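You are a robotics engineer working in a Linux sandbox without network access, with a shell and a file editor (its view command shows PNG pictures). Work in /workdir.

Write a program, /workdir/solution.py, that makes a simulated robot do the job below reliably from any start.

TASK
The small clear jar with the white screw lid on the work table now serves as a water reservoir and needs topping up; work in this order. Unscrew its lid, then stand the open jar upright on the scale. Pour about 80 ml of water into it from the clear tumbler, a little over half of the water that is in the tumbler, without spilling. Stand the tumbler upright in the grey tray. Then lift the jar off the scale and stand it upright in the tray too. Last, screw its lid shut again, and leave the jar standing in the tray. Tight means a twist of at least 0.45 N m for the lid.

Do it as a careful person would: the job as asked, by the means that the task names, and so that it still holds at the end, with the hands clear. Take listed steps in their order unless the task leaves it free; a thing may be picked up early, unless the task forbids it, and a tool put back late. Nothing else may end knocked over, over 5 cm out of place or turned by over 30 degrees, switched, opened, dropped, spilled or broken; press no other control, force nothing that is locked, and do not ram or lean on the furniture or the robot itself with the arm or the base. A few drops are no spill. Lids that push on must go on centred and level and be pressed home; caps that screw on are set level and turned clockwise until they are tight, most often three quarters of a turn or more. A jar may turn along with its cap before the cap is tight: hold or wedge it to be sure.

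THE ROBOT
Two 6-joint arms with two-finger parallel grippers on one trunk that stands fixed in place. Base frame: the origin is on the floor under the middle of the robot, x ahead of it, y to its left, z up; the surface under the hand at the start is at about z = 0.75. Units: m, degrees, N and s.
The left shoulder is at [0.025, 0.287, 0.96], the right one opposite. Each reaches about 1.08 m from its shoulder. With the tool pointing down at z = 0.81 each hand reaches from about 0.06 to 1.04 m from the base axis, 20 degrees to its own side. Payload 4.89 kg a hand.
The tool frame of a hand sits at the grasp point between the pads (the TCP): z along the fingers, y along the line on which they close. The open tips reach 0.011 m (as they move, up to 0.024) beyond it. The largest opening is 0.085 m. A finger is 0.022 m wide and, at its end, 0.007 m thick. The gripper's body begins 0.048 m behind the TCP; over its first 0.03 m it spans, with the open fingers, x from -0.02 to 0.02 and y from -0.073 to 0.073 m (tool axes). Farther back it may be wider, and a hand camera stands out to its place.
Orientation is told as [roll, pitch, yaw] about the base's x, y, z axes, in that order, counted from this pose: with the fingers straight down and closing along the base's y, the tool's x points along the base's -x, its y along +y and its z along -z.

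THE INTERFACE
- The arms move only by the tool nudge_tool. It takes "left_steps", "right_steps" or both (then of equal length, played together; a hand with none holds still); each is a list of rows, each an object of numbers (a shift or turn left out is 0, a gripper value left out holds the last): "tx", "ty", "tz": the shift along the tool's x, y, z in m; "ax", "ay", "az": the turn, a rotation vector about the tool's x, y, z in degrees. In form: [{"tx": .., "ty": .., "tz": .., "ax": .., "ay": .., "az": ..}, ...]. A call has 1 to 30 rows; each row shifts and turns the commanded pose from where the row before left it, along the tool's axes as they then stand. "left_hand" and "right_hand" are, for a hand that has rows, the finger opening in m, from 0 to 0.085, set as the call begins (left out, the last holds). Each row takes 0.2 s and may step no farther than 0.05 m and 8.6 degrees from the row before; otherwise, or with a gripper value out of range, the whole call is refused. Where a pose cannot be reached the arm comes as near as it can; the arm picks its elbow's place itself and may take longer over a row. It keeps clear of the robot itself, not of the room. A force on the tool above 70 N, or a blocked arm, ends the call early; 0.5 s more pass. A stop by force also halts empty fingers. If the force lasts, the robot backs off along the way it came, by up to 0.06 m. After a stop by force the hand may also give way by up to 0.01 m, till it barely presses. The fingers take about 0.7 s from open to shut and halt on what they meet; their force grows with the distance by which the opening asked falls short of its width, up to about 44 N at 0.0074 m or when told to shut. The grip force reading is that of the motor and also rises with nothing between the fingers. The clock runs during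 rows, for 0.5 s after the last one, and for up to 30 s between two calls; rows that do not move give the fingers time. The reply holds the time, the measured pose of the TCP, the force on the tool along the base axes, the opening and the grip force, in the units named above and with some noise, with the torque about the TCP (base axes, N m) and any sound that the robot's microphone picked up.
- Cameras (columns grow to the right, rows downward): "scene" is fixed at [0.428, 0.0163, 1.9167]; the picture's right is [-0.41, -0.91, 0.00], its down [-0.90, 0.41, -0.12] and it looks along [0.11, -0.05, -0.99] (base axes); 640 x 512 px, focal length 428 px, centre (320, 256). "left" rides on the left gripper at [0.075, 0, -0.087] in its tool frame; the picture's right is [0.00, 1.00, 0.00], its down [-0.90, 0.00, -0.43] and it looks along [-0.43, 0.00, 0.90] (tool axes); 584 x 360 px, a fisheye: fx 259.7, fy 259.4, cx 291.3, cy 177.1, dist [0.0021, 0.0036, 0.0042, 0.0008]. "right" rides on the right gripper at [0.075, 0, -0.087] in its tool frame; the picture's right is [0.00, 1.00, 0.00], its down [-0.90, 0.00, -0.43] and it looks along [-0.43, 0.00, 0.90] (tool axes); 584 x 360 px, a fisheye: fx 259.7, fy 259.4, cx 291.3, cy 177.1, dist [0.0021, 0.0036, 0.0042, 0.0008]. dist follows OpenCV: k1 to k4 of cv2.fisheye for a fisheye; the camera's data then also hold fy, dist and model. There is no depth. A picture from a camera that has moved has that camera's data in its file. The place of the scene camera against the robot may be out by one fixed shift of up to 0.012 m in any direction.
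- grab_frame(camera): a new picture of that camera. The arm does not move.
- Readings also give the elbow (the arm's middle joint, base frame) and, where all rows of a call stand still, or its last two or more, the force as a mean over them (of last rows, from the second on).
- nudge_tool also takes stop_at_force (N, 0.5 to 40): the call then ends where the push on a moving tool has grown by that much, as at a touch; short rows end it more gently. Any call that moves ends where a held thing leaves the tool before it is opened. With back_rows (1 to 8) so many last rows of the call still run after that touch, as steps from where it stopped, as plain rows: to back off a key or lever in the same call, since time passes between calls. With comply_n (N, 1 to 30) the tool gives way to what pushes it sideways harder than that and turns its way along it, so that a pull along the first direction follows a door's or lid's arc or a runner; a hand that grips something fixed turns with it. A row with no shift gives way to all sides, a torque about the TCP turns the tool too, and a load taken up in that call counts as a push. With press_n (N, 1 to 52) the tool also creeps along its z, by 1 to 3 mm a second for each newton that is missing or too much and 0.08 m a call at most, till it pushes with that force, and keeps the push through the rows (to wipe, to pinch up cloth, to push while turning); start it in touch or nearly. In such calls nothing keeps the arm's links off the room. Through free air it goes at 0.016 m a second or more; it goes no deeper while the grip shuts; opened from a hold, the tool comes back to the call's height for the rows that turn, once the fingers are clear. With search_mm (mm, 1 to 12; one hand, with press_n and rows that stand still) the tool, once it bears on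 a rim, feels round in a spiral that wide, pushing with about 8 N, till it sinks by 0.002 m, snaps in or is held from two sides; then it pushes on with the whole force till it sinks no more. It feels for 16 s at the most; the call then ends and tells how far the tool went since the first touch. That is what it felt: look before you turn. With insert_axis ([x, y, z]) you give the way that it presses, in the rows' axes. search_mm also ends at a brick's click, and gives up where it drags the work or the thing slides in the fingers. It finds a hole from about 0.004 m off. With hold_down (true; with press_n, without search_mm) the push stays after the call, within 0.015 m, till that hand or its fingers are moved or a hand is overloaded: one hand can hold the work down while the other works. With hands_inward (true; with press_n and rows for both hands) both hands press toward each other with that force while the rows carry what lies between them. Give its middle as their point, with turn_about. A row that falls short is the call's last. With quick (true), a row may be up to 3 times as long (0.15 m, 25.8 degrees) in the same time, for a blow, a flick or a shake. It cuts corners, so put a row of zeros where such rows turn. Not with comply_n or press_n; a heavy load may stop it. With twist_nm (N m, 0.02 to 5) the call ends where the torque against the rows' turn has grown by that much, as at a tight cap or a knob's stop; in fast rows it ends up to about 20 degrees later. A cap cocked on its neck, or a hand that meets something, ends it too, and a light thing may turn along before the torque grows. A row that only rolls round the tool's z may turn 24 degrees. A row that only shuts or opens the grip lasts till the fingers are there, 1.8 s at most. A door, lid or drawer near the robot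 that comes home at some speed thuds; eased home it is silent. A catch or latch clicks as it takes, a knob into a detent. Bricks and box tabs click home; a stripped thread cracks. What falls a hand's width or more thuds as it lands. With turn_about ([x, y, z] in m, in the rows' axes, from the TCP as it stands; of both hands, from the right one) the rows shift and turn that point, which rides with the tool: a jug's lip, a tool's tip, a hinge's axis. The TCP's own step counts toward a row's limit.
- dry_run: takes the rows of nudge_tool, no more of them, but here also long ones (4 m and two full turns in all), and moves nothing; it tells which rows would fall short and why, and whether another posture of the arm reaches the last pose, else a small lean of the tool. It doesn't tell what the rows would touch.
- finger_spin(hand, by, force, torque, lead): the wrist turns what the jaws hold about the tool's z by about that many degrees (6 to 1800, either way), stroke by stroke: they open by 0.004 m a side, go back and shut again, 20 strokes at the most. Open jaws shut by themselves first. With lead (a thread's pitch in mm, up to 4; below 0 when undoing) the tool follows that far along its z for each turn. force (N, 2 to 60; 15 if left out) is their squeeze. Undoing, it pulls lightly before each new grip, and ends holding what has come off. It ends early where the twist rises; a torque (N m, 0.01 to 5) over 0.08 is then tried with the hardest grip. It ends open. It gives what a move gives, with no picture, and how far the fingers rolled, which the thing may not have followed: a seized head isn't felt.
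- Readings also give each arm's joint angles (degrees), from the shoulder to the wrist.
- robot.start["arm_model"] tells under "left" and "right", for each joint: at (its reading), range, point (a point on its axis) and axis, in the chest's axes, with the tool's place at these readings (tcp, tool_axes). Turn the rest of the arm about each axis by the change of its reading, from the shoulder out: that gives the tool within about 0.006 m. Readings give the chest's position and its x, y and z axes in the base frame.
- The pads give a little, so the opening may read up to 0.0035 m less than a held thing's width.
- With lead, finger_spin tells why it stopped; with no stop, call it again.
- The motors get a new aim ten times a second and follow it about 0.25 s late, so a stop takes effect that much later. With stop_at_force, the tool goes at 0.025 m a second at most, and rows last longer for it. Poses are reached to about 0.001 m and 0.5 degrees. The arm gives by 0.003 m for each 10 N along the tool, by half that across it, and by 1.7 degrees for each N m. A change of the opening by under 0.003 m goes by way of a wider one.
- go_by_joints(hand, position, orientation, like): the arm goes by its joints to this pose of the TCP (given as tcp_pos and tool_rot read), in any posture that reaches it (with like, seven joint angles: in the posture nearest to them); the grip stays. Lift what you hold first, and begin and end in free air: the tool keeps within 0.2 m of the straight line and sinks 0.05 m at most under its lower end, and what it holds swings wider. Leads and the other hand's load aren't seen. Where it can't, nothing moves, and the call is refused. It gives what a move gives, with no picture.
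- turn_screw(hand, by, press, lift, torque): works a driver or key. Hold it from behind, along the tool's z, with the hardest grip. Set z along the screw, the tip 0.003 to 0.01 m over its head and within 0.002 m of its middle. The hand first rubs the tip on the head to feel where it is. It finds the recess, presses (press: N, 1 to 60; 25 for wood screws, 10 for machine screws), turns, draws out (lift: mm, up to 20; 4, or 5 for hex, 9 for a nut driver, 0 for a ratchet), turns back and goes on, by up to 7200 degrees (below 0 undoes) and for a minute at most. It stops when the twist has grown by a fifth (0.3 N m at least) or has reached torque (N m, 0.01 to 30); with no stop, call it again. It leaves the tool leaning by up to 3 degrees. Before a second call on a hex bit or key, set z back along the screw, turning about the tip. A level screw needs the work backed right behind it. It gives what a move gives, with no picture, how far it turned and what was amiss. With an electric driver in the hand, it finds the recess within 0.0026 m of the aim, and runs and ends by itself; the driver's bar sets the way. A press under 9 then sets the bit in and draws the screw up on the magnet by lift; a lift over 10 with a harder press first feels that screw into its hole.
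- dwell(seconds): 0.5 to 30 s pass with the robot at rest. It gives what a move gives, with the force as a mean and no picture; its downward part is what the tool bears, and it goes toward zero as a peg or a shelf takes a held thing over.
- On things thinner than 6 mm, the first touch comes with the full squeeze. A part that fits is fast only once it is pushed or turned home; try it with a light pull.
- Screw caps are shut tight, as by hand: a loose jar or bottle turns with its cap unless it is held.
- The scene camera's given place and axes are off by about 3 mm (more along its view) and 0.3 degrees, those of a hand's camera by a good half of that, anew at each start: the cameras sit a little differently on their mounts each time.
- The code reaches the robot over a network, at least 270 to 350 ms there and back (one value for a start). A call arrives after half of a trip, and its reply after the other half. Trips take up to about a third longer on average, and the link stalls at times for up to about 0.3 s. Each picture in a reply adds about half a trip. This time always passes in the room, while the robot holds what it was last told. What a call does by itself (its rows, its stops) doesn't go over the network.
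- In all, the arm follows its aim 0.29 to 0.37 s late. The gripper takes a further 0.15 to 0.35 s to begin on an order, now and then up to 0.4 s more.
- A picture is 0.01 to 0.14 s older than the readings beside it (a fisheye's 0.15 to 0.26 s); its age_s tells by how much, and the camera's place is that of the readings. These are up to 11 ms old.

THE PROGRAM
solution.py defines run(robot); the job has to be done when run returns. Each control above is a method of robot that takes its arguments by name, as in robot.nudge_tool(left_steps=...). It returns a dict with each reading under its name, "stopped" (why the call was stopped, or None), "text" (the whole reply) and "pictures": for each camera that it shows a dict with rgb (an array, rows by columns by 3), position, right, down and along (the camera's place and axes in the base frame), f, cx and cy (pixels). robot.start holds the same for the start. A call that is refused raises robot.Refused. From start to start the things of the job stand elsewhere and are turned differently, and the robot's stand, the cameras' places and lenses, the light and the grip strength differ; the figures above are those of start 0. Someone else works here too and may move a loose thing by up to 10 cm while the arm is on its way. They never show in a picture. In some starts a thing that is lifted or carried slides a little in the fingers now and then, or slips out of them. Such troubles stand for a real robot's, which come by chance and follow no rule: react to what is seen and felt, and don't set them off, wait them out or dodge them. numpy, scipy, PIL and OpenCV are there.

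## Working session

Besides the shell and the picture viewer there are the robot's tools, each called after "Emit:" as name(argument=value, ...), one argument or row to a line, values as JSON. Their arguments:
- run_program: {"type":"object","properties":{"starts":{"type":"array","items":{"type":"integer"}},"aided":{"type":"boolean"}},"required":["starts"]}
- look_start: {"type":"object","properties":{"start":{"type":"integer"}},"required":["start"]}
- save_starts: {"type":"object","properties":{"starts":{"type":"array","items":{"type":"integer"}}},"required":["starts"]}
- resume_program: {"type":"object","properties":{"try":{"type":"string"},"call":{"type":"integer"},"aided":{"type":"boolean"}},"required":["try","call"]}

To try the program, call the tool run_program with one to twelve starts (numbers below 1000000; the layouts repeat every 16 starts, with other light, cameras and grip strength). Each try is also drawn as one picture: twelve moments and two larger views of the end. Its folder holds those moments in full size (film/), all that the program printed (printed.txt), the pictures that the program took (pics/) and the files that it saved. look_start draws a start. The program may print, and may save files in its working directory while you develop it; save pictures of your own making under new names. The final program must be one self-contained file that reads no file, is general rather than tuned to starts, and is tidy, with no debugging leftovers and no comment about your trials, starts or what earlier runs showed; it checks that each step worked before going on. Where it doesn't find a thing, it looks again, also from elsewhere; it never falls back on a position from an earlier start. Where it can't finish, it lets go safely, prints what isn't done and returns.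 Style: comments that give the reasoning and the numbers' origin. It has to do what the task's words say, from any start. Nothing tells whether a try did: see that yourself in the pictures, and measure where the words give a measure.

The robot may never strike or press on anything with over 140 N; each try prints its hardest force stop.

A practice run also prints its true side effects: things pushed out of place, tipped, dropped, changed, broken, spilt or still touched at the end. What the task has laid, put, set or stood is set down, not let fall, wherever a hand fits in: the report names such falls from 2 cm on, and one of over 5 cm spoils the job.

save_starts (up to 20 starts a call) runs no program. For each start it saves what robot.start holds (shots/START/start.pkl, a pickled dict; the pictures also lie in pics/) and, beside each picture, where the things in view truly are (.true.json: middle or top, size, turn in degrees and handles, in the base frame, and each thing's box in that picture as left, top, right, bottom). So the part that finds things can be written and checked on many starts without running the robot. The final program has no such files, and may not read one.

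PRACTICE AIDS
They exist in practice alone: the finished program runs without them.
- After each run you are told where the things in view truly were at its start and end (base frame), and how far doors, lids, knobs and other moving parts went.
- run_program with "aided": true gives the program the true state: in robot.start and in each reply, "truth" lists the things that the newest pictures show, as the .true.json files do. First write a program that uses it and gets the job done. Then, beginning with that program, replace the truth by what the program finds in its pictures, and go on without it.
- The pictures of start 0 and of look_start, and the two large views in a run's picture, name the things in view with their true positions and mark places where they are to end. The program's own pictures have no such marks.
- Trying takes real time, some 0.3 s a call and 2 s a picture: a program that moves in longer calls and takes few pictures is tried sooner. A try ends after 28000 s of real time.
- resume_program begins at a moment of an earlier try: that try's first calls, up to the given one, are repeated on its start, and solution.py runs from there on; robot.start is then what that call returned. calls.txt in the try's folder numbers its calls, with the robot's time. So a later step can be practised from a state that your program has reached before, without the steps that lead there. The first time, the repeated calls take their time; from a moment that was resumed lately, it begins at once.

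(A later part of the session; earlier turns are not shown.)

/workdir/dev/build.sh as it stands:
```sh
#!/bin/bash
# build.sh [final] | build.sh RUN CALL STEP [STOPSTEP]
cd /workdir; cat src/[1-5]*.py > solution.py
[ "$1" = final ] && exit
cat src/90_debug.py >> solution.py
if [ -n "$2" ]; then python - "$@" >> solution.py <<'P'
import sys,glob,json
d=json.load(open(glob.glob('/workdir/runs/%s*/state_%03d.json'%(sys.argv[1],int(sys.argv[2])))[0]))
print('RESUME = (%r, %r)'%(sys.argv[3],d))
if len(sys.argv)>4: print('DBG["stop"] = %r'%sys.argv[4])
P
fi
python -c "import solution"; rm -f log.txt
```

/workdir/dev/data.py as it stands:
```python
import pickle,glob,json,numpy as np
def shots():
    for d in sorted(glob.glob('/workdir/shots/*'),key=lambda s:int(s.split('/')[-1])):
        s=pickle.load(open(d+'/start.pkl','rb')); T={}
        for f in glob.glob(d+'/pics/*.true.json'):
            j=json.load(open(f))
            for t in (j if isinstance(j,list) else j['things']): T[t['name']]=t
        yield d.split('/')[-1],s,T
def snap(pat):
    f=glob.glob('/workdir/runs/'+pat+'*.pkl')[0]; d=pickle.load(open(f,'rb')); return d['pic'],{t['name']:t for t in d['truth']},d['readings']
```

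```bash
cd /workdir && cat dev/mock.py dev/mk.sh dev/c.sh dev/lib.py; ls runs | tail -30; ls runs/019_start4 | head -30; nproc
```

```text
from lib import *
import lib,time,traceback
class Refused(Exception): pass
class Fake:
    Refused=Refused
    def __init__(s,start,T,rng,move,slip):
        s.start=start; s.r={k:v for k,v in start.items() if k!='pictures'}; s.rng=rng; s.t=0; s.calls=0; s.pics=0
        s.A={k:Arm(None,s.r,k) for k in('left','right')}
        s.pose={k:(a.p,a.R) for k,a in s.A.items()}; s.flip=dict(left=False,right=False)
        s.foot=dict(jar=at(T[J]['centre'],TABLE),tumbler=at(T['tumbler']['centre'],TABLE)); s.foot['lid']=s.foot['jar']+LID_SHUT*UP
        t=T['print tray']; s.tray=np.r_[t['top'][:2],(t['yaw']+180)%180-90]; s.scale=np.r_[T['kitchen scale pan']['top'][:2],0]-[.018,0,0]
        s.held=dict(left=None,right=None); s.thread=265; s.on=True; s.toMove=set(move); s.slip=slip; s.worst={}; s.events=[]; s.poured=0; s.high=0
    def floor(s,n,f):
        if n=='lid' and norm((f-s.foot['jar'])[:2])<.02: return s.foot['jar'][2]+LID_LOOSE-PITCH*max(s.thread,0)/360
        return s.job.footing(f)[2]
    def pub(s,k):
        p,R=s.pose[k]; s.r[k+'_tcp_pos']=list(p); s.r[k+'_tool_rot']=list(Rotation.from_matrix(R@POINTING_DOWN).as_euler('xyz',degrees=True))
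        q=s.A[k].solve(p,R,s.flip[k])
        if q is None or (q[0]<RANGES[:,0]).any() or (q[0]>RANGES[:,1]).any(): raise RuntimeError('unreachable %s %s %s'%(k,p,q and q[0]))
        s.r[k+'_joint angles']=list(np.insert(q[0],2,0))
    def note(s,w,g):
        if g<s.worst.get(w,(9,))[0]: s.worst[w]=(round(g*1000),s.job.step)
    def check(s,k):
        sh={j:a.present_shape() for j,a in s.A.items()}
        s.note('arms',gap(sh['left'],sh['right'])) if True else 0
        M=dict(jar=(JAR_R,JAR_H),tumbler=(TUMBLER_R,TUMBLER_H),lid=(LID_R,LID_H))
        B={n:placed(upright_balls(*M[n]),f) for n,f in s.foot.items()}
        for n in B:
            if norm((s.foot[n]-s.pose[k][0])[:2])>.069 and not(n=='jar' and s.held[k]=='tumbler' and s.job.step=='pour'):
                g=gap(sh[k],B[n])
                if g*1000<s.worst.get(n,(9e9,))[0]: s.worst[n]=(round(g*1000),s.job.step)
        if s.held[k] in('jar','tumbler') and s.job.step!='pour': s.high=max(s.high,s.foot[s.held[k]][2]-TABLE)
    def note(s,w,g):
        if g*1000<s.worst.get(w,(9e9,))[0]: s.worst[w]=(round(g*1000),s.job.step)
    def nudge_tool(s,stop_at_force=None,twist_nm=None,**kw):
        k='left' if 'left_steps' in kw else 'right'; rows=kw[k+'_steps']; stopped=None; s.calls+=1; s.t+=.85
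        assert 1<=len(rows)<=30,len(rows)
        if k+'_hand' in kw:
            w=kw[k+'_hand']; s.t+=.9; s.held[k]=None
            if w==0:
                for t in(s.job.jar,s.job.tumbler,s.job.lid):
                    if t.arm.side==k and norm(t.grip_point(s.foot[t.name],s.pose[k][1])-s.pose[k][0])<.006:
                        w=t.width; s.held[k]=t.name; s.rel=getattr(s,'rel',{}); s.rel[k]=(s.foot[t.name]-s.pose[k][0])@s.pose[k][1]
            s.r[k+'_width']=w
        for r in rows:
            d=np.array([r.get(c,0) for c in('tx','ty','tz')]); a=np.array([r.get(c,0) for c in('ax','ay','az')])
            assert norm(d)<=.05 and norm(a)<=8.6,(norm(d),norm(a))
            s.t+=max(.2,norm(d)/.025 if stop_at_force else 0)
            p,R=s.pose[k]; s.pose[k]=p+R@d,R@turn(a,1); n=s.held[k]
            if n:
                f=s.pose[k][0]+s.pose[k][1]@s.rel[k]
                if n=='lid' and s.on:
                    s.thread-=(R@a)[2]
                    if s.thread>0 and (R@d)[2]>0 and stop_at_force: s.pose[k]=p,R; stopped='pull'; break
                    if f[2]>s.foot['jar'][2]+.116:
                        assert s.thread<=0,'lid torn off'; s.on=False
                    tw=max(0,(s.thread-243)*.03) if (R@a)[2]<0 else 0; s.r[k+'_ft_torque']=[0,0,tw]
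                    if twist_nm and tw>twist_nm: stopped='twist'
                elif f[2]<s.floor(n,f)-.0005:
                    assert stop_at_force,'rammed %s %s'%(n,f)
                    s.pose[k]=s.pose[k][0]+(s.floor(n,f)-f[2])*UP,s.pose[k][1]; f[2]=s.floor(n,f); stopped='touch'
                    if n=='lid' and f[2]>.85: s.on=True; s.thread=0
                if n=='jar' and s.on: s.foot['lid']=s.foot['lid']+f-s.foot['jar']
                s.foot[n]=f
                if n=='tumbler' and s.job.tumbler.seat and (s.pose[k][1]@s.job.tumbler.seat[1])[2]<.45: s.poured=79
                if s.slip and getattr(s.job,n).seat and .02<f[2]-s.floor(n,f)<.05 and s.rng.random()<.02 and not s.poured==-1 and (s.pose[k][1]@getattr(s.job,n).seat[1])[2]>.99:
                    s.slip-=1; dz=(s.floor(n,f)-f[2])*UP; s.foot[n]=f+dz; s.held[k]=None; s.r[k+'_width']=0.; stopped='left'; s.events.append('slip %s@%s'%(n,s.job.step))
                    if n=='jar' and s.on: s.foot['lid']=s.foot['lid']+dz
                    if n=='lid' and s.foot[n][2]>.85: s.on=True; s.thread=0
            for m in list(s.toMove):
                if norm(s.pose[k][0]-s.foot[m]-.05*UP)<s.trig and k==('right' if m=='jar' else 'left') and s.flip[k]:
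                    for _ in range(100):
                        f=s.foot[m]+s.rng.uniform(.04,.1)*heading(s.rng.uniform(0,360)); o=s.foot['jar' if m!='jar' else 'tumbler']
                        if f[0]>.345 and f[1]<s.scale[1]+.25 and norm(f-o)>.11 and norm(f-s.foot['lid'])>.09 and (np.abs((f-s.scale)[:2])>SCALE_HALF+.045).any() and gap(s.A[k].present_shape(),placed(upright_balls(.04,.12),f))>.01:
                            if m=='jar': s.foot['lid']=s.foot['lid']+f-s.foot[m]
                            s.foot[m]=f; s.events.append('moved %s %s'%(m,np.round(f[:2],2))); break
                    s.toMove.remove(m)
            s.pub(k); s.check(k)
            if stopped: break
        s.pub(k); return dict(s.r,stopped=stopped)
    def go_by_joints(s,hand,position,orientation,like):
        s.t+=4.3; s.calls+=1; s.flip[hand]=like[5]<0; s.pose[hand]=np.array(position),Rotation.from_euler('xyz',orientation,degrees=True).as_matrix()@POINTING_DOWN; s.pub(hand); return dict(s.r,stopped=None)
    def grab_frame(s,camera): s.t+=1.1; s.pics+=1; return dict(pictures={camera:None})
class MJ(Job):
    step=''
    def attempt(s,step): s.step=step.__name__; t=s.robot.t; Job.attempt(s,step); s.times.append(round(s.robot.t-t))
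    def survey(s):
        F=s.robot; s.flats={TRAY:F.tray,SCALE:F.scale}; s.jar.foot=F.foot['jar'].copy(); s.tumbler.foot=F.foot['tumbler'].copy(); s.bare=s.B; F.t+=8
        for a in s.arms: a.mount=np.zeros(3)
    def sight(s,t,v):
        f=s.robot.foot[t.name]; ok=norm(f-t.foot)<.125 and f[2]<.8
        if ok: t.foot=s.footing(f)
        return ok
    def hunt_for(s,t,r,v=None):
        if s.robot.foot[t.name][2]>.8: raise Trouble('hunt')
        t.foot=s.footing(s.robot.foot[t.name]); s.robot.events.append('hunt')
    def check_scene(s): s.robot.t+=2;s.robot.pics+=1
    def check_seat(s,t): t.arm.look()
    def sight_tray(s,v): pass
    def lid_on_jar(s): s.right.look(); return s.robot.foot['lid'].copy() if s.robot.on else None
    def choose_grip(s,t,sl):
        R=Job.choose_grip(s,t,sl); s.plans.append(t.name[0]+str(t.slant)); return R
    def planned_strokes(s,*a):
        r=Job.planned_strokes(s,*a); s.plans.append(r); return r
lib.View=lambda *a:None
BARE=pickle.load(open('bare.pkl','rb'))
def one(n,st,T,seed,move,slip):
    rng=np.random.default_rng(seed); F=Fake(st,T,rng,move,slip); F.trig=rng.uniform(.15,.3); j=MJ(F); F.job=j; j.B=BARE[n]; j.times=[]; j.plans=[]
    lib.read_display=lambda v,p:184+F.poured; out=[]; lib.print=lambda *a:out.append(' '.join(map(str,a)))
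    t=time.time()
    try: j.run()
    except Exception as e: out.append('EXC '+j.step+' '+traceback.format_exc()[-250:])
    out=[o for o in out if not o.startswith('Poured 79')]
    print(n.rjust(2),seed,'%3.0fs'%F.t,j.times,'cpu %.0f'%(time.time()-t),F.calls,F.pics,'high %.2f'%F.high,j.plans,{k:v for k,v in F.worst.items() if v[0]<6},F.events,out,flush=True)
if __name__=='__main__':
    mode=sys.argv[1]; part=int(sys.argv[2])
    for n,st,T in shots():
        if (int(n)%2==part and len(sys.argv)<5 and (int(n)<16 or mode!='plain')) or n in sys.argv[4:]:
            one(n,st,T,int(sys.argv[3])*100+int(n),['jar','tumbler'] if 'move' in mode else [],2 if 'slip' in mode else 0)
export OMP_NUM_THREADS=1; cd /workdir/dev; python mock.py $1 0 $2 > o0.txt 2>&1 & python mock.py $1 1 $2 > o1.txt 2>&1; wait; cat o0.txt o1.txt | sort -n
f=$(ls -d /workdir/runs/$1*/ | head -1); g=$f/log.txt; [ -f $g ] || g=$f/printed.txt
sed -n "/^\[ *$2 /,/^\[ *$3 /p" $g | grep -v "PIC" | sed 's/cpu.*//; s/STOP stopped in/STOP/; s/(left hand)//; s/(right hand)//; s/the force on the tool changed by as mu.*/force/' | cut -c1-${4:-170}
import sys,glob
for f in sorted(glob.glob('/workdir/src/[1-5]*.py')): exec(compile(open(f).read(),f,'exec'))
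from data import *
np.set_printoptions(precision=4,suppress=True,linewidth=160)
MOUNT0=dict(left=np.array([.0747,.0025,-.0858]),right=np.array([.0750,-.0005,-.0864]))
def view0(pat):
    pic,T,r=snap(pat); side='left' if '_left_' in glob.glob('/workdir/runs/'+pat+'*.pkl')[0] else 'right'
    a=Arm(None,r,side); return View(pic,a.p+a.R@MOUNT0[side]),T,a
def foot(T,n): return np.array(T[n]['centre'][:2]+[T[n]['foot_top_z'][0]])
J='silica gel jar'
def rv(run,n):
    f=glob.glob('/workdir/runs/%s/%03d_*_.pkl'%(run,n))[0]; d=pickle.load(open(f,'rb')); c=f.split('_')[-2]; T={t['name']:t for t in d['truth']}
    if c=='scene': return View(d['pic']),T,None
    a=Arm(None,d['readings'],c); return View(d['pic'],a.p+a.R@d['mount'][c=='right']),T,a
def show(ims,out='a',cols=2,k=1.5):
    ims=[np.ascontiguousarray(i[...,::-1]) for i in ims]; ims+=[0*ims[0]]*(-len(ims)%cols)
    cv2.imwrite('/workdir/dev/%s.png'%out,cv2.resize(np.vstack([np.hstack(ims[i:i+cols]) for i in range(0,len(ims),cols)]),None,fx=k,fy=k,interpolation=cv2.INTER_CUBIC))
002_start0
003_start0
004_start0
005_start0
006_start0
007_start0
008_start0
009_start0
010_start0
012_start1
012_start13
013_start1
014_start13
015_start13
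016_start13
017_start13
018_start1
019_start1
019_start10
019_start11
019_start12
019_start15
019_start2
019_start3
019_start4
019_start5
019_start6
019_start7
019_start9
005_right_.pkl
007_right_.pkl
009_right_.pkl
011_right_.pkl
023_scene_.pkl
025_left_.pkl
031_left_.pkl
035_right_.pkl
040_right_.pkl
043_left_.pkl
045_left_.pkl
047_left_.pkl
049_scene_.pkl
052_right_.pkl
054_right_.pkl
056_right_.pkl
057_right_.pkl
058_left_.pkl
064_left_.pkl
066_left_.pkl
068_left_.pkl
070_left_.pkl
073_scene_.pkl
076_right_.pkl
078_right_.pkl
080_right_.pkl
081_right_.pkl
082_left_.pkl
086_right_.pkl
088_right_.pkl
2
```

```bash
cd /workdir && ls runs/019_start4 | grep state; bash dev/c.sh 019_start4 31 75; bash dev/build.sh 019_start4 40 pour
```

```text
state_000.json
state_031.json
state_040.json
state_091.json
state_100.json
[ 31  96.0] sight ('lid', True, [0.4788, 0.2003, 0.75], [(0.44, [0.4788, 0.2003]), (0.44, [0.4788, 0.2003])]) 
[ 31  96.0] ===== jar_to_scale
[ 32 100.5]   L 12  p [0.52, 0.4706, 1.1199] w 0.0849 F [-0.4, 0.7, -0.4] Tz -0.01  
[ 33 104.5]   L 0  p [0.6397, 0.47, 1.0797] w 0.0849 F [0.1, 0.0, 0.3] Tz 0.0  
[ 34 109.8]   R 19  p [0.721, 0.0081, 0.8668] w 0.0711 F [1.1, -0.5, -2.1] Tz -0.01  
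[ 35 109.8] search_held (0.38, 'foot', [0.725, 0.0097, 0.7869], 'shift', [-0.0011, -0.0007, -0.0011], 'lean', [-0.0, 0.1]) 
[ 36 113.1]   R 6 {'stop_at_force': 5} p [0.7211, 0.008, 0.853] w 0.07 F [0.0, 1.5, -3.2] Tz -0.01  
[ 37 115.5]   R 14 {'stop_at_force': 3.0} p [0.7213, 0.0079, 0.8483] w 0.07 F [0.9, -0.1, -0.1] Tz 0.03 STOP row 8 : force
[ 38 117.2]   R 1 {'right_hand': 0.085} p [0.7213, 0.0079, 0.8483] w 0.0853 F [0.2, 0.5, -0.2] Tz -0.01  
[ 39 119.6]   R 7  p [0.662, -0.0299, 0.863] w 0.0853 F [-0.7, -0.6, -0.8] Tz 0.01  
[ 40 119.6] sight ('jar', True, [0.7253, 0.0095, 0.768], [(0.51, [0.7253, 0.0095]), (0.51, [0.7253, 0.0095])]) 
[ 40 119.6] ===== pour
[ 41 125.1]   R 15  p [0.6214, -0.4502, 1.0505] w 0.0853 F [-0.2, -0.1, -0.5] Tz -0.02  
[ 41 125.1] choose_grip ('tumbler', 16, -201) 
[ 42 130.1]   L 18  p [0.3829, 0.004, 0.9026] w 0.0849 F [0.0, 0.7, 0.0] Tz -0.02  
[ 43 130.1] sight ('tumbler', True, [0.4527, -0.0258, 0.75], [(0.44, [0.4527, -0.0258]), (0.44, [0.4527, -0.0259])]) 
[ 44 133.2]   L 5  p [0.3842, -0.0005, 0.8167] w 0.0849 F [0.6, 0.4, 0.0] Tz -0.01  
[ 45 133.2] sight ('tumbler', True, [0.4539, -0.0258, 0.75], [(0.34, [0.4539, -0.0258]), (0.34, [0.4538, -0.0259])]) 
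[ 46 137.4]   L 9  p [0.4511, -0.0242, 0.801] w 0.0849 F [-0.4, -0.1, 0.1] Tz -0.04  
[ 47 137.4] sight ('tumbler', True, [0.4528, -0.0256, 0.75], [(0.35, [0.4528, -0.0256]), (0.35, [0.4529, -0.0256])]) 
[ 48 141.1]   L 1 {'left_hand': 0.0} p [0.4508, -0.0243, 0.8011] w 0.0764 F [0.3, -0.4, 0.4] Tz 0.04  
[ 49 141.1] check_scene ([[0.9519, 0.0873, 6.6], [0.708, 0.0105, 0.15]], [(0.32, [0.7361, 0.008]), (0.32, [0.7361, 0.0079]), (0.37, [0.4897, 0.1986]), (0.37, [0.4895, 0.1
[ 50 147.5]   L 18  p [0.7112, 0.1509, 0.8416] w 0.0794 F [0.0, -0.2, -3.4] Tz 0.0  
[ 51 152.2]   R 18  p [0.5989, -0.0214, 0.8139] w 0.0853 F [0.1, 0.2, 0.1] Tz -0.02  
[ 53 155.1]   R 5  p [0.5883, -0.0133, 0.8146] w 0.0853 F [0.3, -1.0, -0.1] Tz 0.02  
[ 55 158.5]   R 7  p [0.6051, -0.0255, 0.8154] w 0.0853 F [0.1, -0.1, -0.7] Tz -0.04  
[ 56 158.5] weigh None 
[ 57 158.5] sight ('jar', True, [0.7573, 0.0008, 0.768], [(0.14, [0.7086, 0.0006]), (0.48, [0.7573, 0.0008])]) 
[ 58 158.5] search_held (0.07, 'foot', [0.7107, 0.1513, 0.7847], 'shift', [-0.0028, 0.0019, -0.0062], 'lean', [3.3, -2.7]) 
The tumbler slipped; taking it again.
[ 59 164.1]   L 18 {'stop_at_force': 3.0} p [0.7114, 0.1504, 0.8332] w 0.0794 F [0.0, -0.2, -3.9] Tz 0.0 STOP row 6 : force
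[ 60 165.6]   L 1 {'left_hand': 0.085} p [0.7114, 0.1505, 0.8336] w 0.085 F [-0.4, -0.6, -0.3] Tz -0.01  
[ 61 168.0]   L 7  p [0.6538, 0.1913, 0.8477] w 0.085 F [-0.4, 0.3, 1.9] Tz 0.02  
[ 62 172.6]   R 18  p [0.619, -0.4498, 1.0509] w 0.0853 F [-0.1, -0.4, -0.1] Tz -0.01  
[ 62 172.6] choose_grip ('tumbler', 16, -192) 
[ 63 175.2]   L 6  p [0.6407, 0.1648, 0.9023] w 0.085 F [0.5, 0.6, 0.1] Tz -0.04  
[ 64 175.2] sight ('tumbler', True, [0.676, 0.1735, 0.75], [(0.04, [0.7166, 0.1509]), (0.37, [0.676, 0.1735])]) 
[ 64 175.2] choose_grip ('tumbler', 16, -204) 
[ 65 178.7]   L 4  p [0.6102, 0.2029, 0.902] w 0.085 F [0.0, -0.7, 0.1] Tz -0.01  
[ 66 178.7] sight ('tumbler', True, [0.6775, 0.1721, 0.75], [(0.38, [0.6775, 0.1721]), (0.38, [0.6775, 0.172])]) 
[ 67 182.0]   L 5  p [0.6102, 0.2021, 0.8175] w 0.085 F [0.2, -0.2, -0.9] Tz 0.01  
[ 68 182.0] sight ('tumbler', True, [0.6789, 0.1703, 0.75], [(0.19, [0.6829, 0.1717]), (0.19, [0.6789, 0.1703])]) 
[ 69 186.1]   L 9  p [0.6759, 0.1709, 0.8005] w 0.085 F [-0.1, 0.0, 0.0] Tz -0.01  
[ 70 186.1] sight ('tumbler', True, [0.6772, 0.1716, 0.75], [(0.18, [0.6772, 0.1716]), (0.18, [0.6772, 0.1716])]) 
[ 71 188.8]   L 2  p [0.6751, 0.1727, 0.8022] w 0.085 F [0.3, 0.5, 0.3] Tz 0.01  
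[ 72 191.1]   L 1 {'left_hand': 0.0} p [0.6752, 0.1727, 0.8018] w 0.0745 F [0.6, -0.1, -0.5] Tz 0.02  
[ 73 191.1] check_scene ([[0.9519, 0.0873, 6.6], [0.708, 0.0105, 0.15]], [(0.31, [0.7673, 0.0002]), (0.31, [0.7671, 0.0]), (0.24, [0.4876, 0.1956]), (0.24, [0.4877, 0.195
[ 74 196.5]   L 9  p [0.7428, 0.1416, 0.8415] w 0.0776 F [-0.3, -0.1, 0.3] Tz -0.01  
[ 75 201.3]   R 18  p [0.5968, -0.0212, 0.8136] w 0.0853 F [-0.2, 0.2, -0.5] Tz 0.01  
```

Emit:
resume_program(
  try="019_start4",
  call=40,
  aided=true,
)

```text
start 4: the program ran to its end; ended at 534 s after 168 calls; force stops 0; side effects: none; picture: runs/020_start4/film.png
truly, at the start (base frame, m): silica gel jar middle [0.54, -0.245, 0.809], turned -50.0 degrees; kitchen scale pan top [0.728, 0.01, 0.768], turned -90.0 degrees; tumbler middle [0.453, -0.025, 0.796], turned 68.0 degrees; print tray top [0.957, 0.087, 0.753], turned -84.0 degrees; lid middle [0.54, -0.245, 0.864], turned -50.0 degrees
truly, at the end (base frame, m): silica gel jar middle [0.939, 0.045, 0.813], turned 0.0 degrees; kitchen scale pan top [0.728, 0.01, 0.768], turned -90.0 degrees; tumbler middle [0.932, 0.155, 0.8], turned 80.0 degrees; print tray top [0.957, 0.087, 0.753], turned -84.0 degrees; pliers middle [0.688, -0.458, 0.758], turned -20.0 degrees; sanding block middle [0.66, -0.57, 0.765], turned 5.0 degrees; printed gear middle [0.64, -0.232, 0.759], turned -56.0 degrees; printed gear middle [0.688, -0.225, 0.759], turned -73.0 degrees; sponge middle [0.835, -0.585, 0.766]; marker pen middle [0.645, -0.71, 0.759], turned -78.0 degrees; printed gear middle [0.66, -0.18, 0.759], turned -90.0 degrees; scrap cup middle [0.79, -0.72, 0.783], turned -90.0 degrees; support scrap middle [0.782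, -0.734, 0.76], turned -50.0 degrees; printed block middle [0.835, -0.19, 0.761], turned -86.0 degrees
truly, parts that move: kitchen scale tare button slides from 0 (shut) to 2 (open) mm: -0 at the start, -0 to -0 on the way, -0 at the end
The tumbler slipped; taking it again.
The tumbler slipped; taking it again.
The tumbler slipped; taking it again.
Poured 79 ml of 80.
The jar slipped; taking it again.
Done.
```

```bash
cd /workdir && bash dev/c.sh 020_start4 48 135 200
```

```text
[ 48 137.3]   L 1 {'left_hand': 0.0} p [0.4499, -0.0248, 0.801] w 0.0764 F [0.3, -1.0, 0.5] Tz -0.07  
[ 49 137.3] check_scene ([[0.9519, 0.0872, 6.6], [0.708, 0.0105, 0.15]], [(0.31, [0.7362, 0.008]), (0.31, [0.7361, 0.0079]), (0.38, [0.4913, 0.1986]), (0.38, [0.4912, 0.1986])]) 
[ 50 141.6]   L 5  p [0.4509, -0.0245, 0.8395] w 0.0791 F [0.0, -0.2, -3.8] Tz 0.01  
[ 51 143.5] dwell {'left_contact_force': [-0.4, 0.3, -3.1], 'left_mean force': [0.08, -0.04, -3.96], 'right_contact_force': [0.6, 0.7, -0.7], 'right_mean force': [-0.2, -0.18, 0.06]}
[ 52 149.4]   L 20 {'stop_at_force': 2} p [0.5636, 0.0036, 0.839] w 0.0786 F [0.0, 0.1, -3.5] Tz 0.01 STOP row 9 : force
[ 53 149.4] search_held (0.43, 'foot', [0.5664, 0.0019, 0.7622], 'shift', [0.0005, -0.0004, -0.0258], 'lean', [-0.0, 0.3]) 
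[ 54 152.6]   L 4  p [0.5635, 0.0028, 0.8648] w 0.0786 F [0.1, 0.2, -4.2] Tz 0.0  
[ 55 154.5] dwell {'left_contact_force': [0.1, -0.7, -4.1], 'left_mean force': [0.22, -0.02, -3.98], 'right_contact_force': [-0.7, 1.1, 0.2], 'right_mean force': [0.08, 0.07, -0.05]}
[ 56 164.6]   L 17 {'stop_at_force': 2} p [0.7106, 0.1502, 0.8655] w 0.0786 F [-0.2, 0.2, -3.9] Tz 0.0  
[ 57 166.4] dwell {'left_contact_force': [-0.6, -0.2, -4.8], 'left_mean force': [-0.49, -0.08, -4.2], 'right_contact_force': [0.7, 0.1, 0.5], 'right_mean force': [-0.14, 0.05, 0.06]}
[ 58 171.2]   R 18  p [0.5961, -0.0201, 0.8157] w 0.0855 F [-0.4, -0.9, -0.6] Tz -0.01  
[ 59 171.2] weigh 184 
[ 60 171.2] sight ('jar', True, [0.7261, 0.0094, 0.768], [(0.47, [0.7261, 0.0094]), (0.47, [0.726, 0.0094])]) 
[ 61 171.2] search_held (0.37, 'foot', [0.7132, 0.1485, 0.789], 'shift', [0.0001, -0.0001, 0.0002], 'lean', [0.0, -0.0]) 
[ 62 178.4]   L 8  p [0.7103, 0.1495, 0.9444] w 0.0786 F [-0.6, 0.7, -3.3] Tz 0.02  
[ 63 180.3] dwell {'left_contact_force': [-0.1, 0.5, -4.3], 'left_mean force': [0.09, 0.02, -4.17], 'right_contact_force': [-0.3, -0.2, 0.1], 'right_mean force': [-0.02, -0.01, -0.2]}
[ 64 197.0]   L 25 {'stop_at_force': 2} p [0.4487, -0.0244, 0.8642] w 0.0786 F [-0.2, -0.5, -4.4] Tz -0.03  
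[ 65 198.9] dwell {'left_contact_force': [0.2, -0.6, -4.1], 'left_mean force': [0.03, -0.1, -4.18], 'right_contact_force': [-0.2, -1.1, 0.1], 'right_mean force': [-0.1, -0.03, -0.16]}
[ 66 202.1]   L 11 {'stop_at_force': 5} p [0.4494, -0.0242, 0.831] w 0.0786 F [0.1, 0.7, -3.9] Tz 0.0  
[ 67 204.3]   L 22 {'stop_at_force': 3.0} p [0.4489, -0.0242, 0.8283] w 0.0786 F [-0.1, 0.1, -4.3] Tz -0.01 STOP row 7 : force
[ 67 204.3] PRINT The tumbler slipped; taking it again.
[ 68 205.8]   L 5 {'stop_at_force': 3.0} p [0.4492, -0.0242, 0.8283] w 0.0786 F [-0.1, -0.5, -4.0] Tz 0.01 STOP row 3 : force
[ 69 207.3]   L 1 {'left_hand': 0.085} p [0.4493, -0.0243, 0.8285] w 0.0852 F [0.2, -0.3, 0.2] Tz 0.01  
[ 70 209.7]   L 7  p [0.3829, -0.0027, 0.8428] w 0.0852 F [0.2, 0.1, 1.0] Tz 0.0  
[ 71 214.3]   R 18  p [0.6195, -0.4502, 1.0498] w 0.0855 F [0.4, -0.2, -0.8] Tz -0.01  
[ 71 214.3] choose_grip ('tumbler', 16, -204) 
[ 72 216.5]   L 4  p [0.3844, 0.0052, 0.9017] w 0.0852 F [0.2, 0.0, 0.7] Tz -0.01  
[ 73 216.5] sight ('tumbler', True, [0.4485, -0.0246, 0.75], [(0.44, [0.4485, -0.0246]), (0.44, [0.4484, -0.0246])]) 
[ 74 219.7]   L 5  p [0.3823, 0.005, 0.8178] w 0.0852 F [-0.6, -0.3, -0.7] Tz 0.01  
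[ 75 219.7] sight ('tumbler', True, [0.4493, -0.025, 0.75], [(0.32, [0.4493, -0.025]), (0.32, [0.4493, -0.0249])]) 
[ 76 223.8]   L 9  p [0.4468, -0.0238, 0.8015] w 0.0852 F [0.3, 0.3, -0.4] Tz -0.02  
[ 77 223.8] sight ('tumbler', True, [0.4483, -0.024, 0.75], [(0.33, [0.4483, -0.024]), (0.33, [0.4483, -0.024])]) 
[ 78 226.5]   L 2  p [0.4459, -0.0236, 0.8027] w 0.0852 F [0.8, 0.6, -0.5] Tz -0.05  
[ 79 228.8]   L 1 {'left_hand': 0.0} p [0.4459, -0.0231, 0.8029] w 0.0765 F [-0.1, -0.1, -0.4] Tz 0.06  
[ 80 228.8] check_scene ([[0.9519, 0.0872, 6.6], [0.708, 0.0105, 0.15]], [(0.31, [0.7361, 0.0079]), (0.31, [0.7363, 0.0079]), (0.38, [0.4907, 0.1986]), (0.38, [0.4907, 0.1986])]) 
[ 81 232.6]   L 5  p [0.4454, -0.0226, 0.8402] w 0.0765 F [0.6, 0.0, -4.9] Tz -0.02  
[ 82 234.4] dwell {'left_contact_force': [0.4, 1.0, -3.4], 'left_mean force': [-0.01, 0.13, -4.11], 'right_contact_force': [-0.4, -0.5, 0.4], 'right_mean force': [-0.03, -0.11, -0.06]}
[ 83 238.1]   L 20 {'stop_at_force': 2} p [0.5069, -0.0129, 0.8405] w 0.0827 F [1.2, 1.6, 0.3] Tz -0.02 STOP row 6 : force
[ 84 238.1] search_held (0.29, 'foot', [0.5211, -0.0205, 0.7451], 'shift', [0.012, -0.0062, -0.0425], 'lean', [-7.1, 3.9]) 
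[ 84 238.1] PRINT The tumbler slipped; taking it again.
[ 85 241.1]   L 3 {'stop_at_force': 3.0} p [0.5063, -0.013, 0.8404] w 0.079 F [-0.2, 0.7, 0.0] Tz 0.06  
[ 86 242.6]   L 1 {'left_hand': 0.085} p [0.5063, -0.0131, 0.8404] w 0.085 F [-0.3, -0.4, -0.2] Tz -0.02  
[ 87 245.0]   L 7  p [0.443, 0.0179, 0.8553] w 0.085 F [-0.6, 1.0, 0.2] Tz 0.02  
[ 88 246.6]   R 3  p [0.6195, -0.4498, 1.0497] w 0.0855 F [-0.6, -0.8, 0.1] Tz 0.0  
[ 88 246.6] choose_grip ('tumbler', 16, -210) 
[ 89 248.7]   L 4  p [0.4589, 0.0158, 0.9021] w 0.085 F [0.1, 0.4, -0.6] Tz -0.01  
[ 90 248.7] sight ('tumbler', True, [0.5086, -0.015, 0.75], [(0.44, [0.5086, -0.015]), (0.44, [0.5087, -0.0149])]) 
[ 91 251.9]   L 5  p [0.445, 0.0219, 0.8171] w 0.085 F [-0.9, -0.9, 0.1] Tz -0.01  
[ 92 251.9] sight ('tumbler', True, [0.5097, -0.0156, 0.75], [(0.36, [0.5096, -0.0156]), (0.36, [0.5097, -0.0156])]) 
[ 93 255.9]   L 9  p [0.5073, -0.0138, 0.8014] w 0.085 F [-0.4, 0.5, 0.6] Tz -0.01  
[ 94 255.9] sight ('tumbler', True, [0.5086, -0.0146, 0.75], [(0.34, [0.5086, -0.0146]), (0.34, [0.5086, -0.0146])]) 
[ 95 258.5]   L 2  p [0.5063, -0.0139, 0.8015] w 0.085 F [0.7, -1.3, 0.0] Tz -0.02  
[ 96 260.7]   L 1 {'left_hand': 0.0} p [0.5063, -0.0134, 0.8018] w 0.0753 F [-0.3, 0.3, 0.3] Tz 0.07  
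[ 97 260.7] check_scene ([[0.9519, 0.0872, 6.6], [0.708, 0.0105, 0.15]], [(0.31, [0.7361, 0.0079]), (0.31, [0.7363, 0.0079]), (0.32, [0.4902, 0.1987]), (0.32, [0.4902, 0.1986])]) 
[ 98 265.1]   L 5  p [0.507, -0.0132, 0.8398] w 0.0778 F [-0.1, 0.1, 0.9] Tz 0.02  
[ 99 266.9] dwell {'left_contact_force': [1.3, -0.7, 0.5], 'left_mean force': [-0.06, -0.04, -0.12], 'right_contact_force': [0.2, 0.8, 0.4], 'right_mean force': [-0.15, 0.05, 0.07]}
[100 266.9] search_held (0.32, 'foot', [0.5184, -0.0196, 0.7514], 'shift', [0.0092, -0.0052, -0.0366], 'lean', [-6.5, 3.5]) 
[100 266.9] PRINT The tumbler slipped; taking it again.
[101 270.1]   L 5 {'stop_at_force': 3.0} p [0.5067, -0.014, 0.8381] w 0.0778 F [-0.1, -0.2, -0.7] Tz 0.0 STOP row 5 : force
[102 271.6]   L 1 {'left_hand': 0.085} p [0.5066, -0.0139, 0.8383] w 0.0852 F [0.3, -1.6, 0.4] Tz -0.04  
[103 274.1]   L 7  p [0.4464, 0.0215, 0.8534] w 0.0852 F [0.9, 0.8, -0.3] Tz -0.01  
[104 275.7]   R 3  p [0.6203, -0.4498, 1.0498] w 0.0855 F [0.1, 0.8, 0.2] Tz 0.0  
[104 275.7] choose_grip ('tumbler', 16, -210) 
[105 277.9]   L 4  p [0.454, 0.0171, 0.9021] w 0.0852 F [0.8, -0.1, 0.1] Tz -0.03  
[106 277.9] sight ('tumbler', True, [0.4986, -0.0136, 0.75], [(0.4, [0.4986, -0.0136]), (0.4, [0.4985, -0.0136])]) 
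[107 281.4]   L 5  p [0.436, 0.0235, 0.8167] w 0.0852 F [-0.7, 0.2, -0.2] Tz 0.0  
[108 281.4] sight ('tumbler', True, [0.4992, -0.014, 0.75], [(0.35, [0.4992, -0.014]), (0.35, [0.4991, -0.014])]) 
[109 285.2]   L 8  p [0.4973, -0.0124, 0.8018] w 0.0852 F [-0.2, 0.2, 0.4] Tz -0.03  
[110 285.2] sight ('tumbler', True, [0.4984, -0.0135, 0.75], [(0.35, [0.4985, -0.0135]), (0.35, [0.4984, -0.0135])]) 
[111 288.0]   L 2  p [0.4961, -0.0122, 0.8027] w 0.0852 F [0.5, 0.4, 0.2] Tz -0.03  
[112 290.4]   L 1 {'left_hand': 0.0} p [0.4961, -0.012, 0.8028] w 0.0763 F [-0.4, 0.1, 0.1] Tz -0.02  
[113 290.4] check_scene ([[0.9519, 0.0872, 6.6], [0.708, 0.0105, 0.15]], [(0.31, [0.7361, 0.0079]), (0.31, [0.7363, 0.0079]), (0.32, [0.4902, 0.1987]), (0.32, [0.4902, 0.1986])]) 
[114 294.2]   L 5  p [0.4958, -0.0122, 0.84] w 0.0763 F [-0.6, -1.1, -3.2] Tz 0.0  
[115 296.0] dwell {'left_contact_force': [-0.3, 0.6, -4.9], 'left_mean force': [0.06, -0.05, -4.34], 'right_contact_force': [0.1, 0.1, 0.9], 'right_mean force': [0.13, -0.07, -0.13]}
[116 308.1]   L 18 {'stop_at_force': 2} p [0.7114, 0.1512, 0.8402] w 0.0763 F [-0.6, -0.2, -4.6] Tz 0.0  
[117 309.9] dwell {'left_contact_force': [-0.3, -0.5, -4.3], 'left_mean force': [0.08, 0.01, -4.17], 'right_contact_force': [-0.2, -0.2, 0.7], 'right_mean force': [-0.05, -0.06, 0.09]}
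[118 314.7]   R 18  p [0.5941, -0.0215, 0.8141] w 0.0855 F [0.5, -0.3, 0.7] Tz -0.02  
[119 314.7] weigh 184 
[120 314.7] sight ('jar', True, [0.7256, 0.0093, 0.768], [(0.46, [0.7257, 0.0094]), (0.46, [0.7256, 0.0093])]) 
[121 314.7] search_held (0.32, 'foot', [0.7137, 0.1494, 0.7882], 'shift', [0.0003, -0.0002, 0.0008], 'lean', [-0.2, 0.2]) 
[122 323.0]   L 18  p [0.7183, 0.0689, 0.9153] w 0.0763 F [0.3, 0.4, -3.6] Tz -0.04  
[123 326.7]   L 13  p [0.7187, 0.071, 0.9161] w 0.0763 F [-0.2, -0.5, -2.5] Tz -0.02  
[124 326.7] weigh 254 
[125 330.3]   L 9  p [0.7189, 0.0691, 0.9152] w 0.0763 F [0.3, -0.7, -3.4] Tz -0.02  
[126 330.3] weigh 263 
[127 336.4]   L 21  p [0.7118, 0.1494, 0.8398] w 0.0763 F [0.8, 0.5, -3.6] Tz 0.0  
[127 336.4] PRINT Poured 79 ml of 80.
[127 336.4] ===== tumbler_to_tray
[128 336.4] check_scene ([[0.9519, 0.0872, 6.6], [0.708, 0.0105, 0.15]], [(0.3, [0.7384, 0.0066]), (0.3, [0.7383, 0.0065]), (0.4, [0.4913, 0.1986]), (0.4, [0.491, 0.1985])]) 
[129 340.1]   L 3  p [0.7121, 0.1501, 0.8395] w 0.0763 F [0.3, -0.1, -3.2] Tz 0.0  
[130 341.9] dwell {'left_contact_force': [1.3, 0.1, -2.9], 'left_mean force': [0.17, -0.06, -3.17], 'right_contact_force': [0.1, 0.2, 0.4], 'right_mean force': [0.02, 0.15, 0.04]}
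[131 351.9]   L 17 {'stop_at_force': 2} p [0.921, 0.1576, 0.8412] w 0.0763 F [-1.1, -0.1, -2.9] Tz 0.01  
[132 353.7] dwell {'left_contact_force': [-0.1, -0.8, -3.0], 'left_mean force': [0.07, 0.07, -3.36], 'right_contact_force': [0.7, 0.2, 0.1], 'right_mean force': [-0.12, -0.18, 0.0]}
[133 353.7] sight_tray [0.959, 0.0862, 6.4312] 
[134 356.0]   L 2  p [0.9271, 0.1556, 0.8399] w 0.0763 F [0.3, -0.3, -3.4] Tz 0.03  
[135 359.0]   L 10 {'stop_at_force': 5} p [0.9276, 0.1557, 0.8109] w 0.0763 F [-0.2, 0.5, -2.8] Tz -0.04  
```

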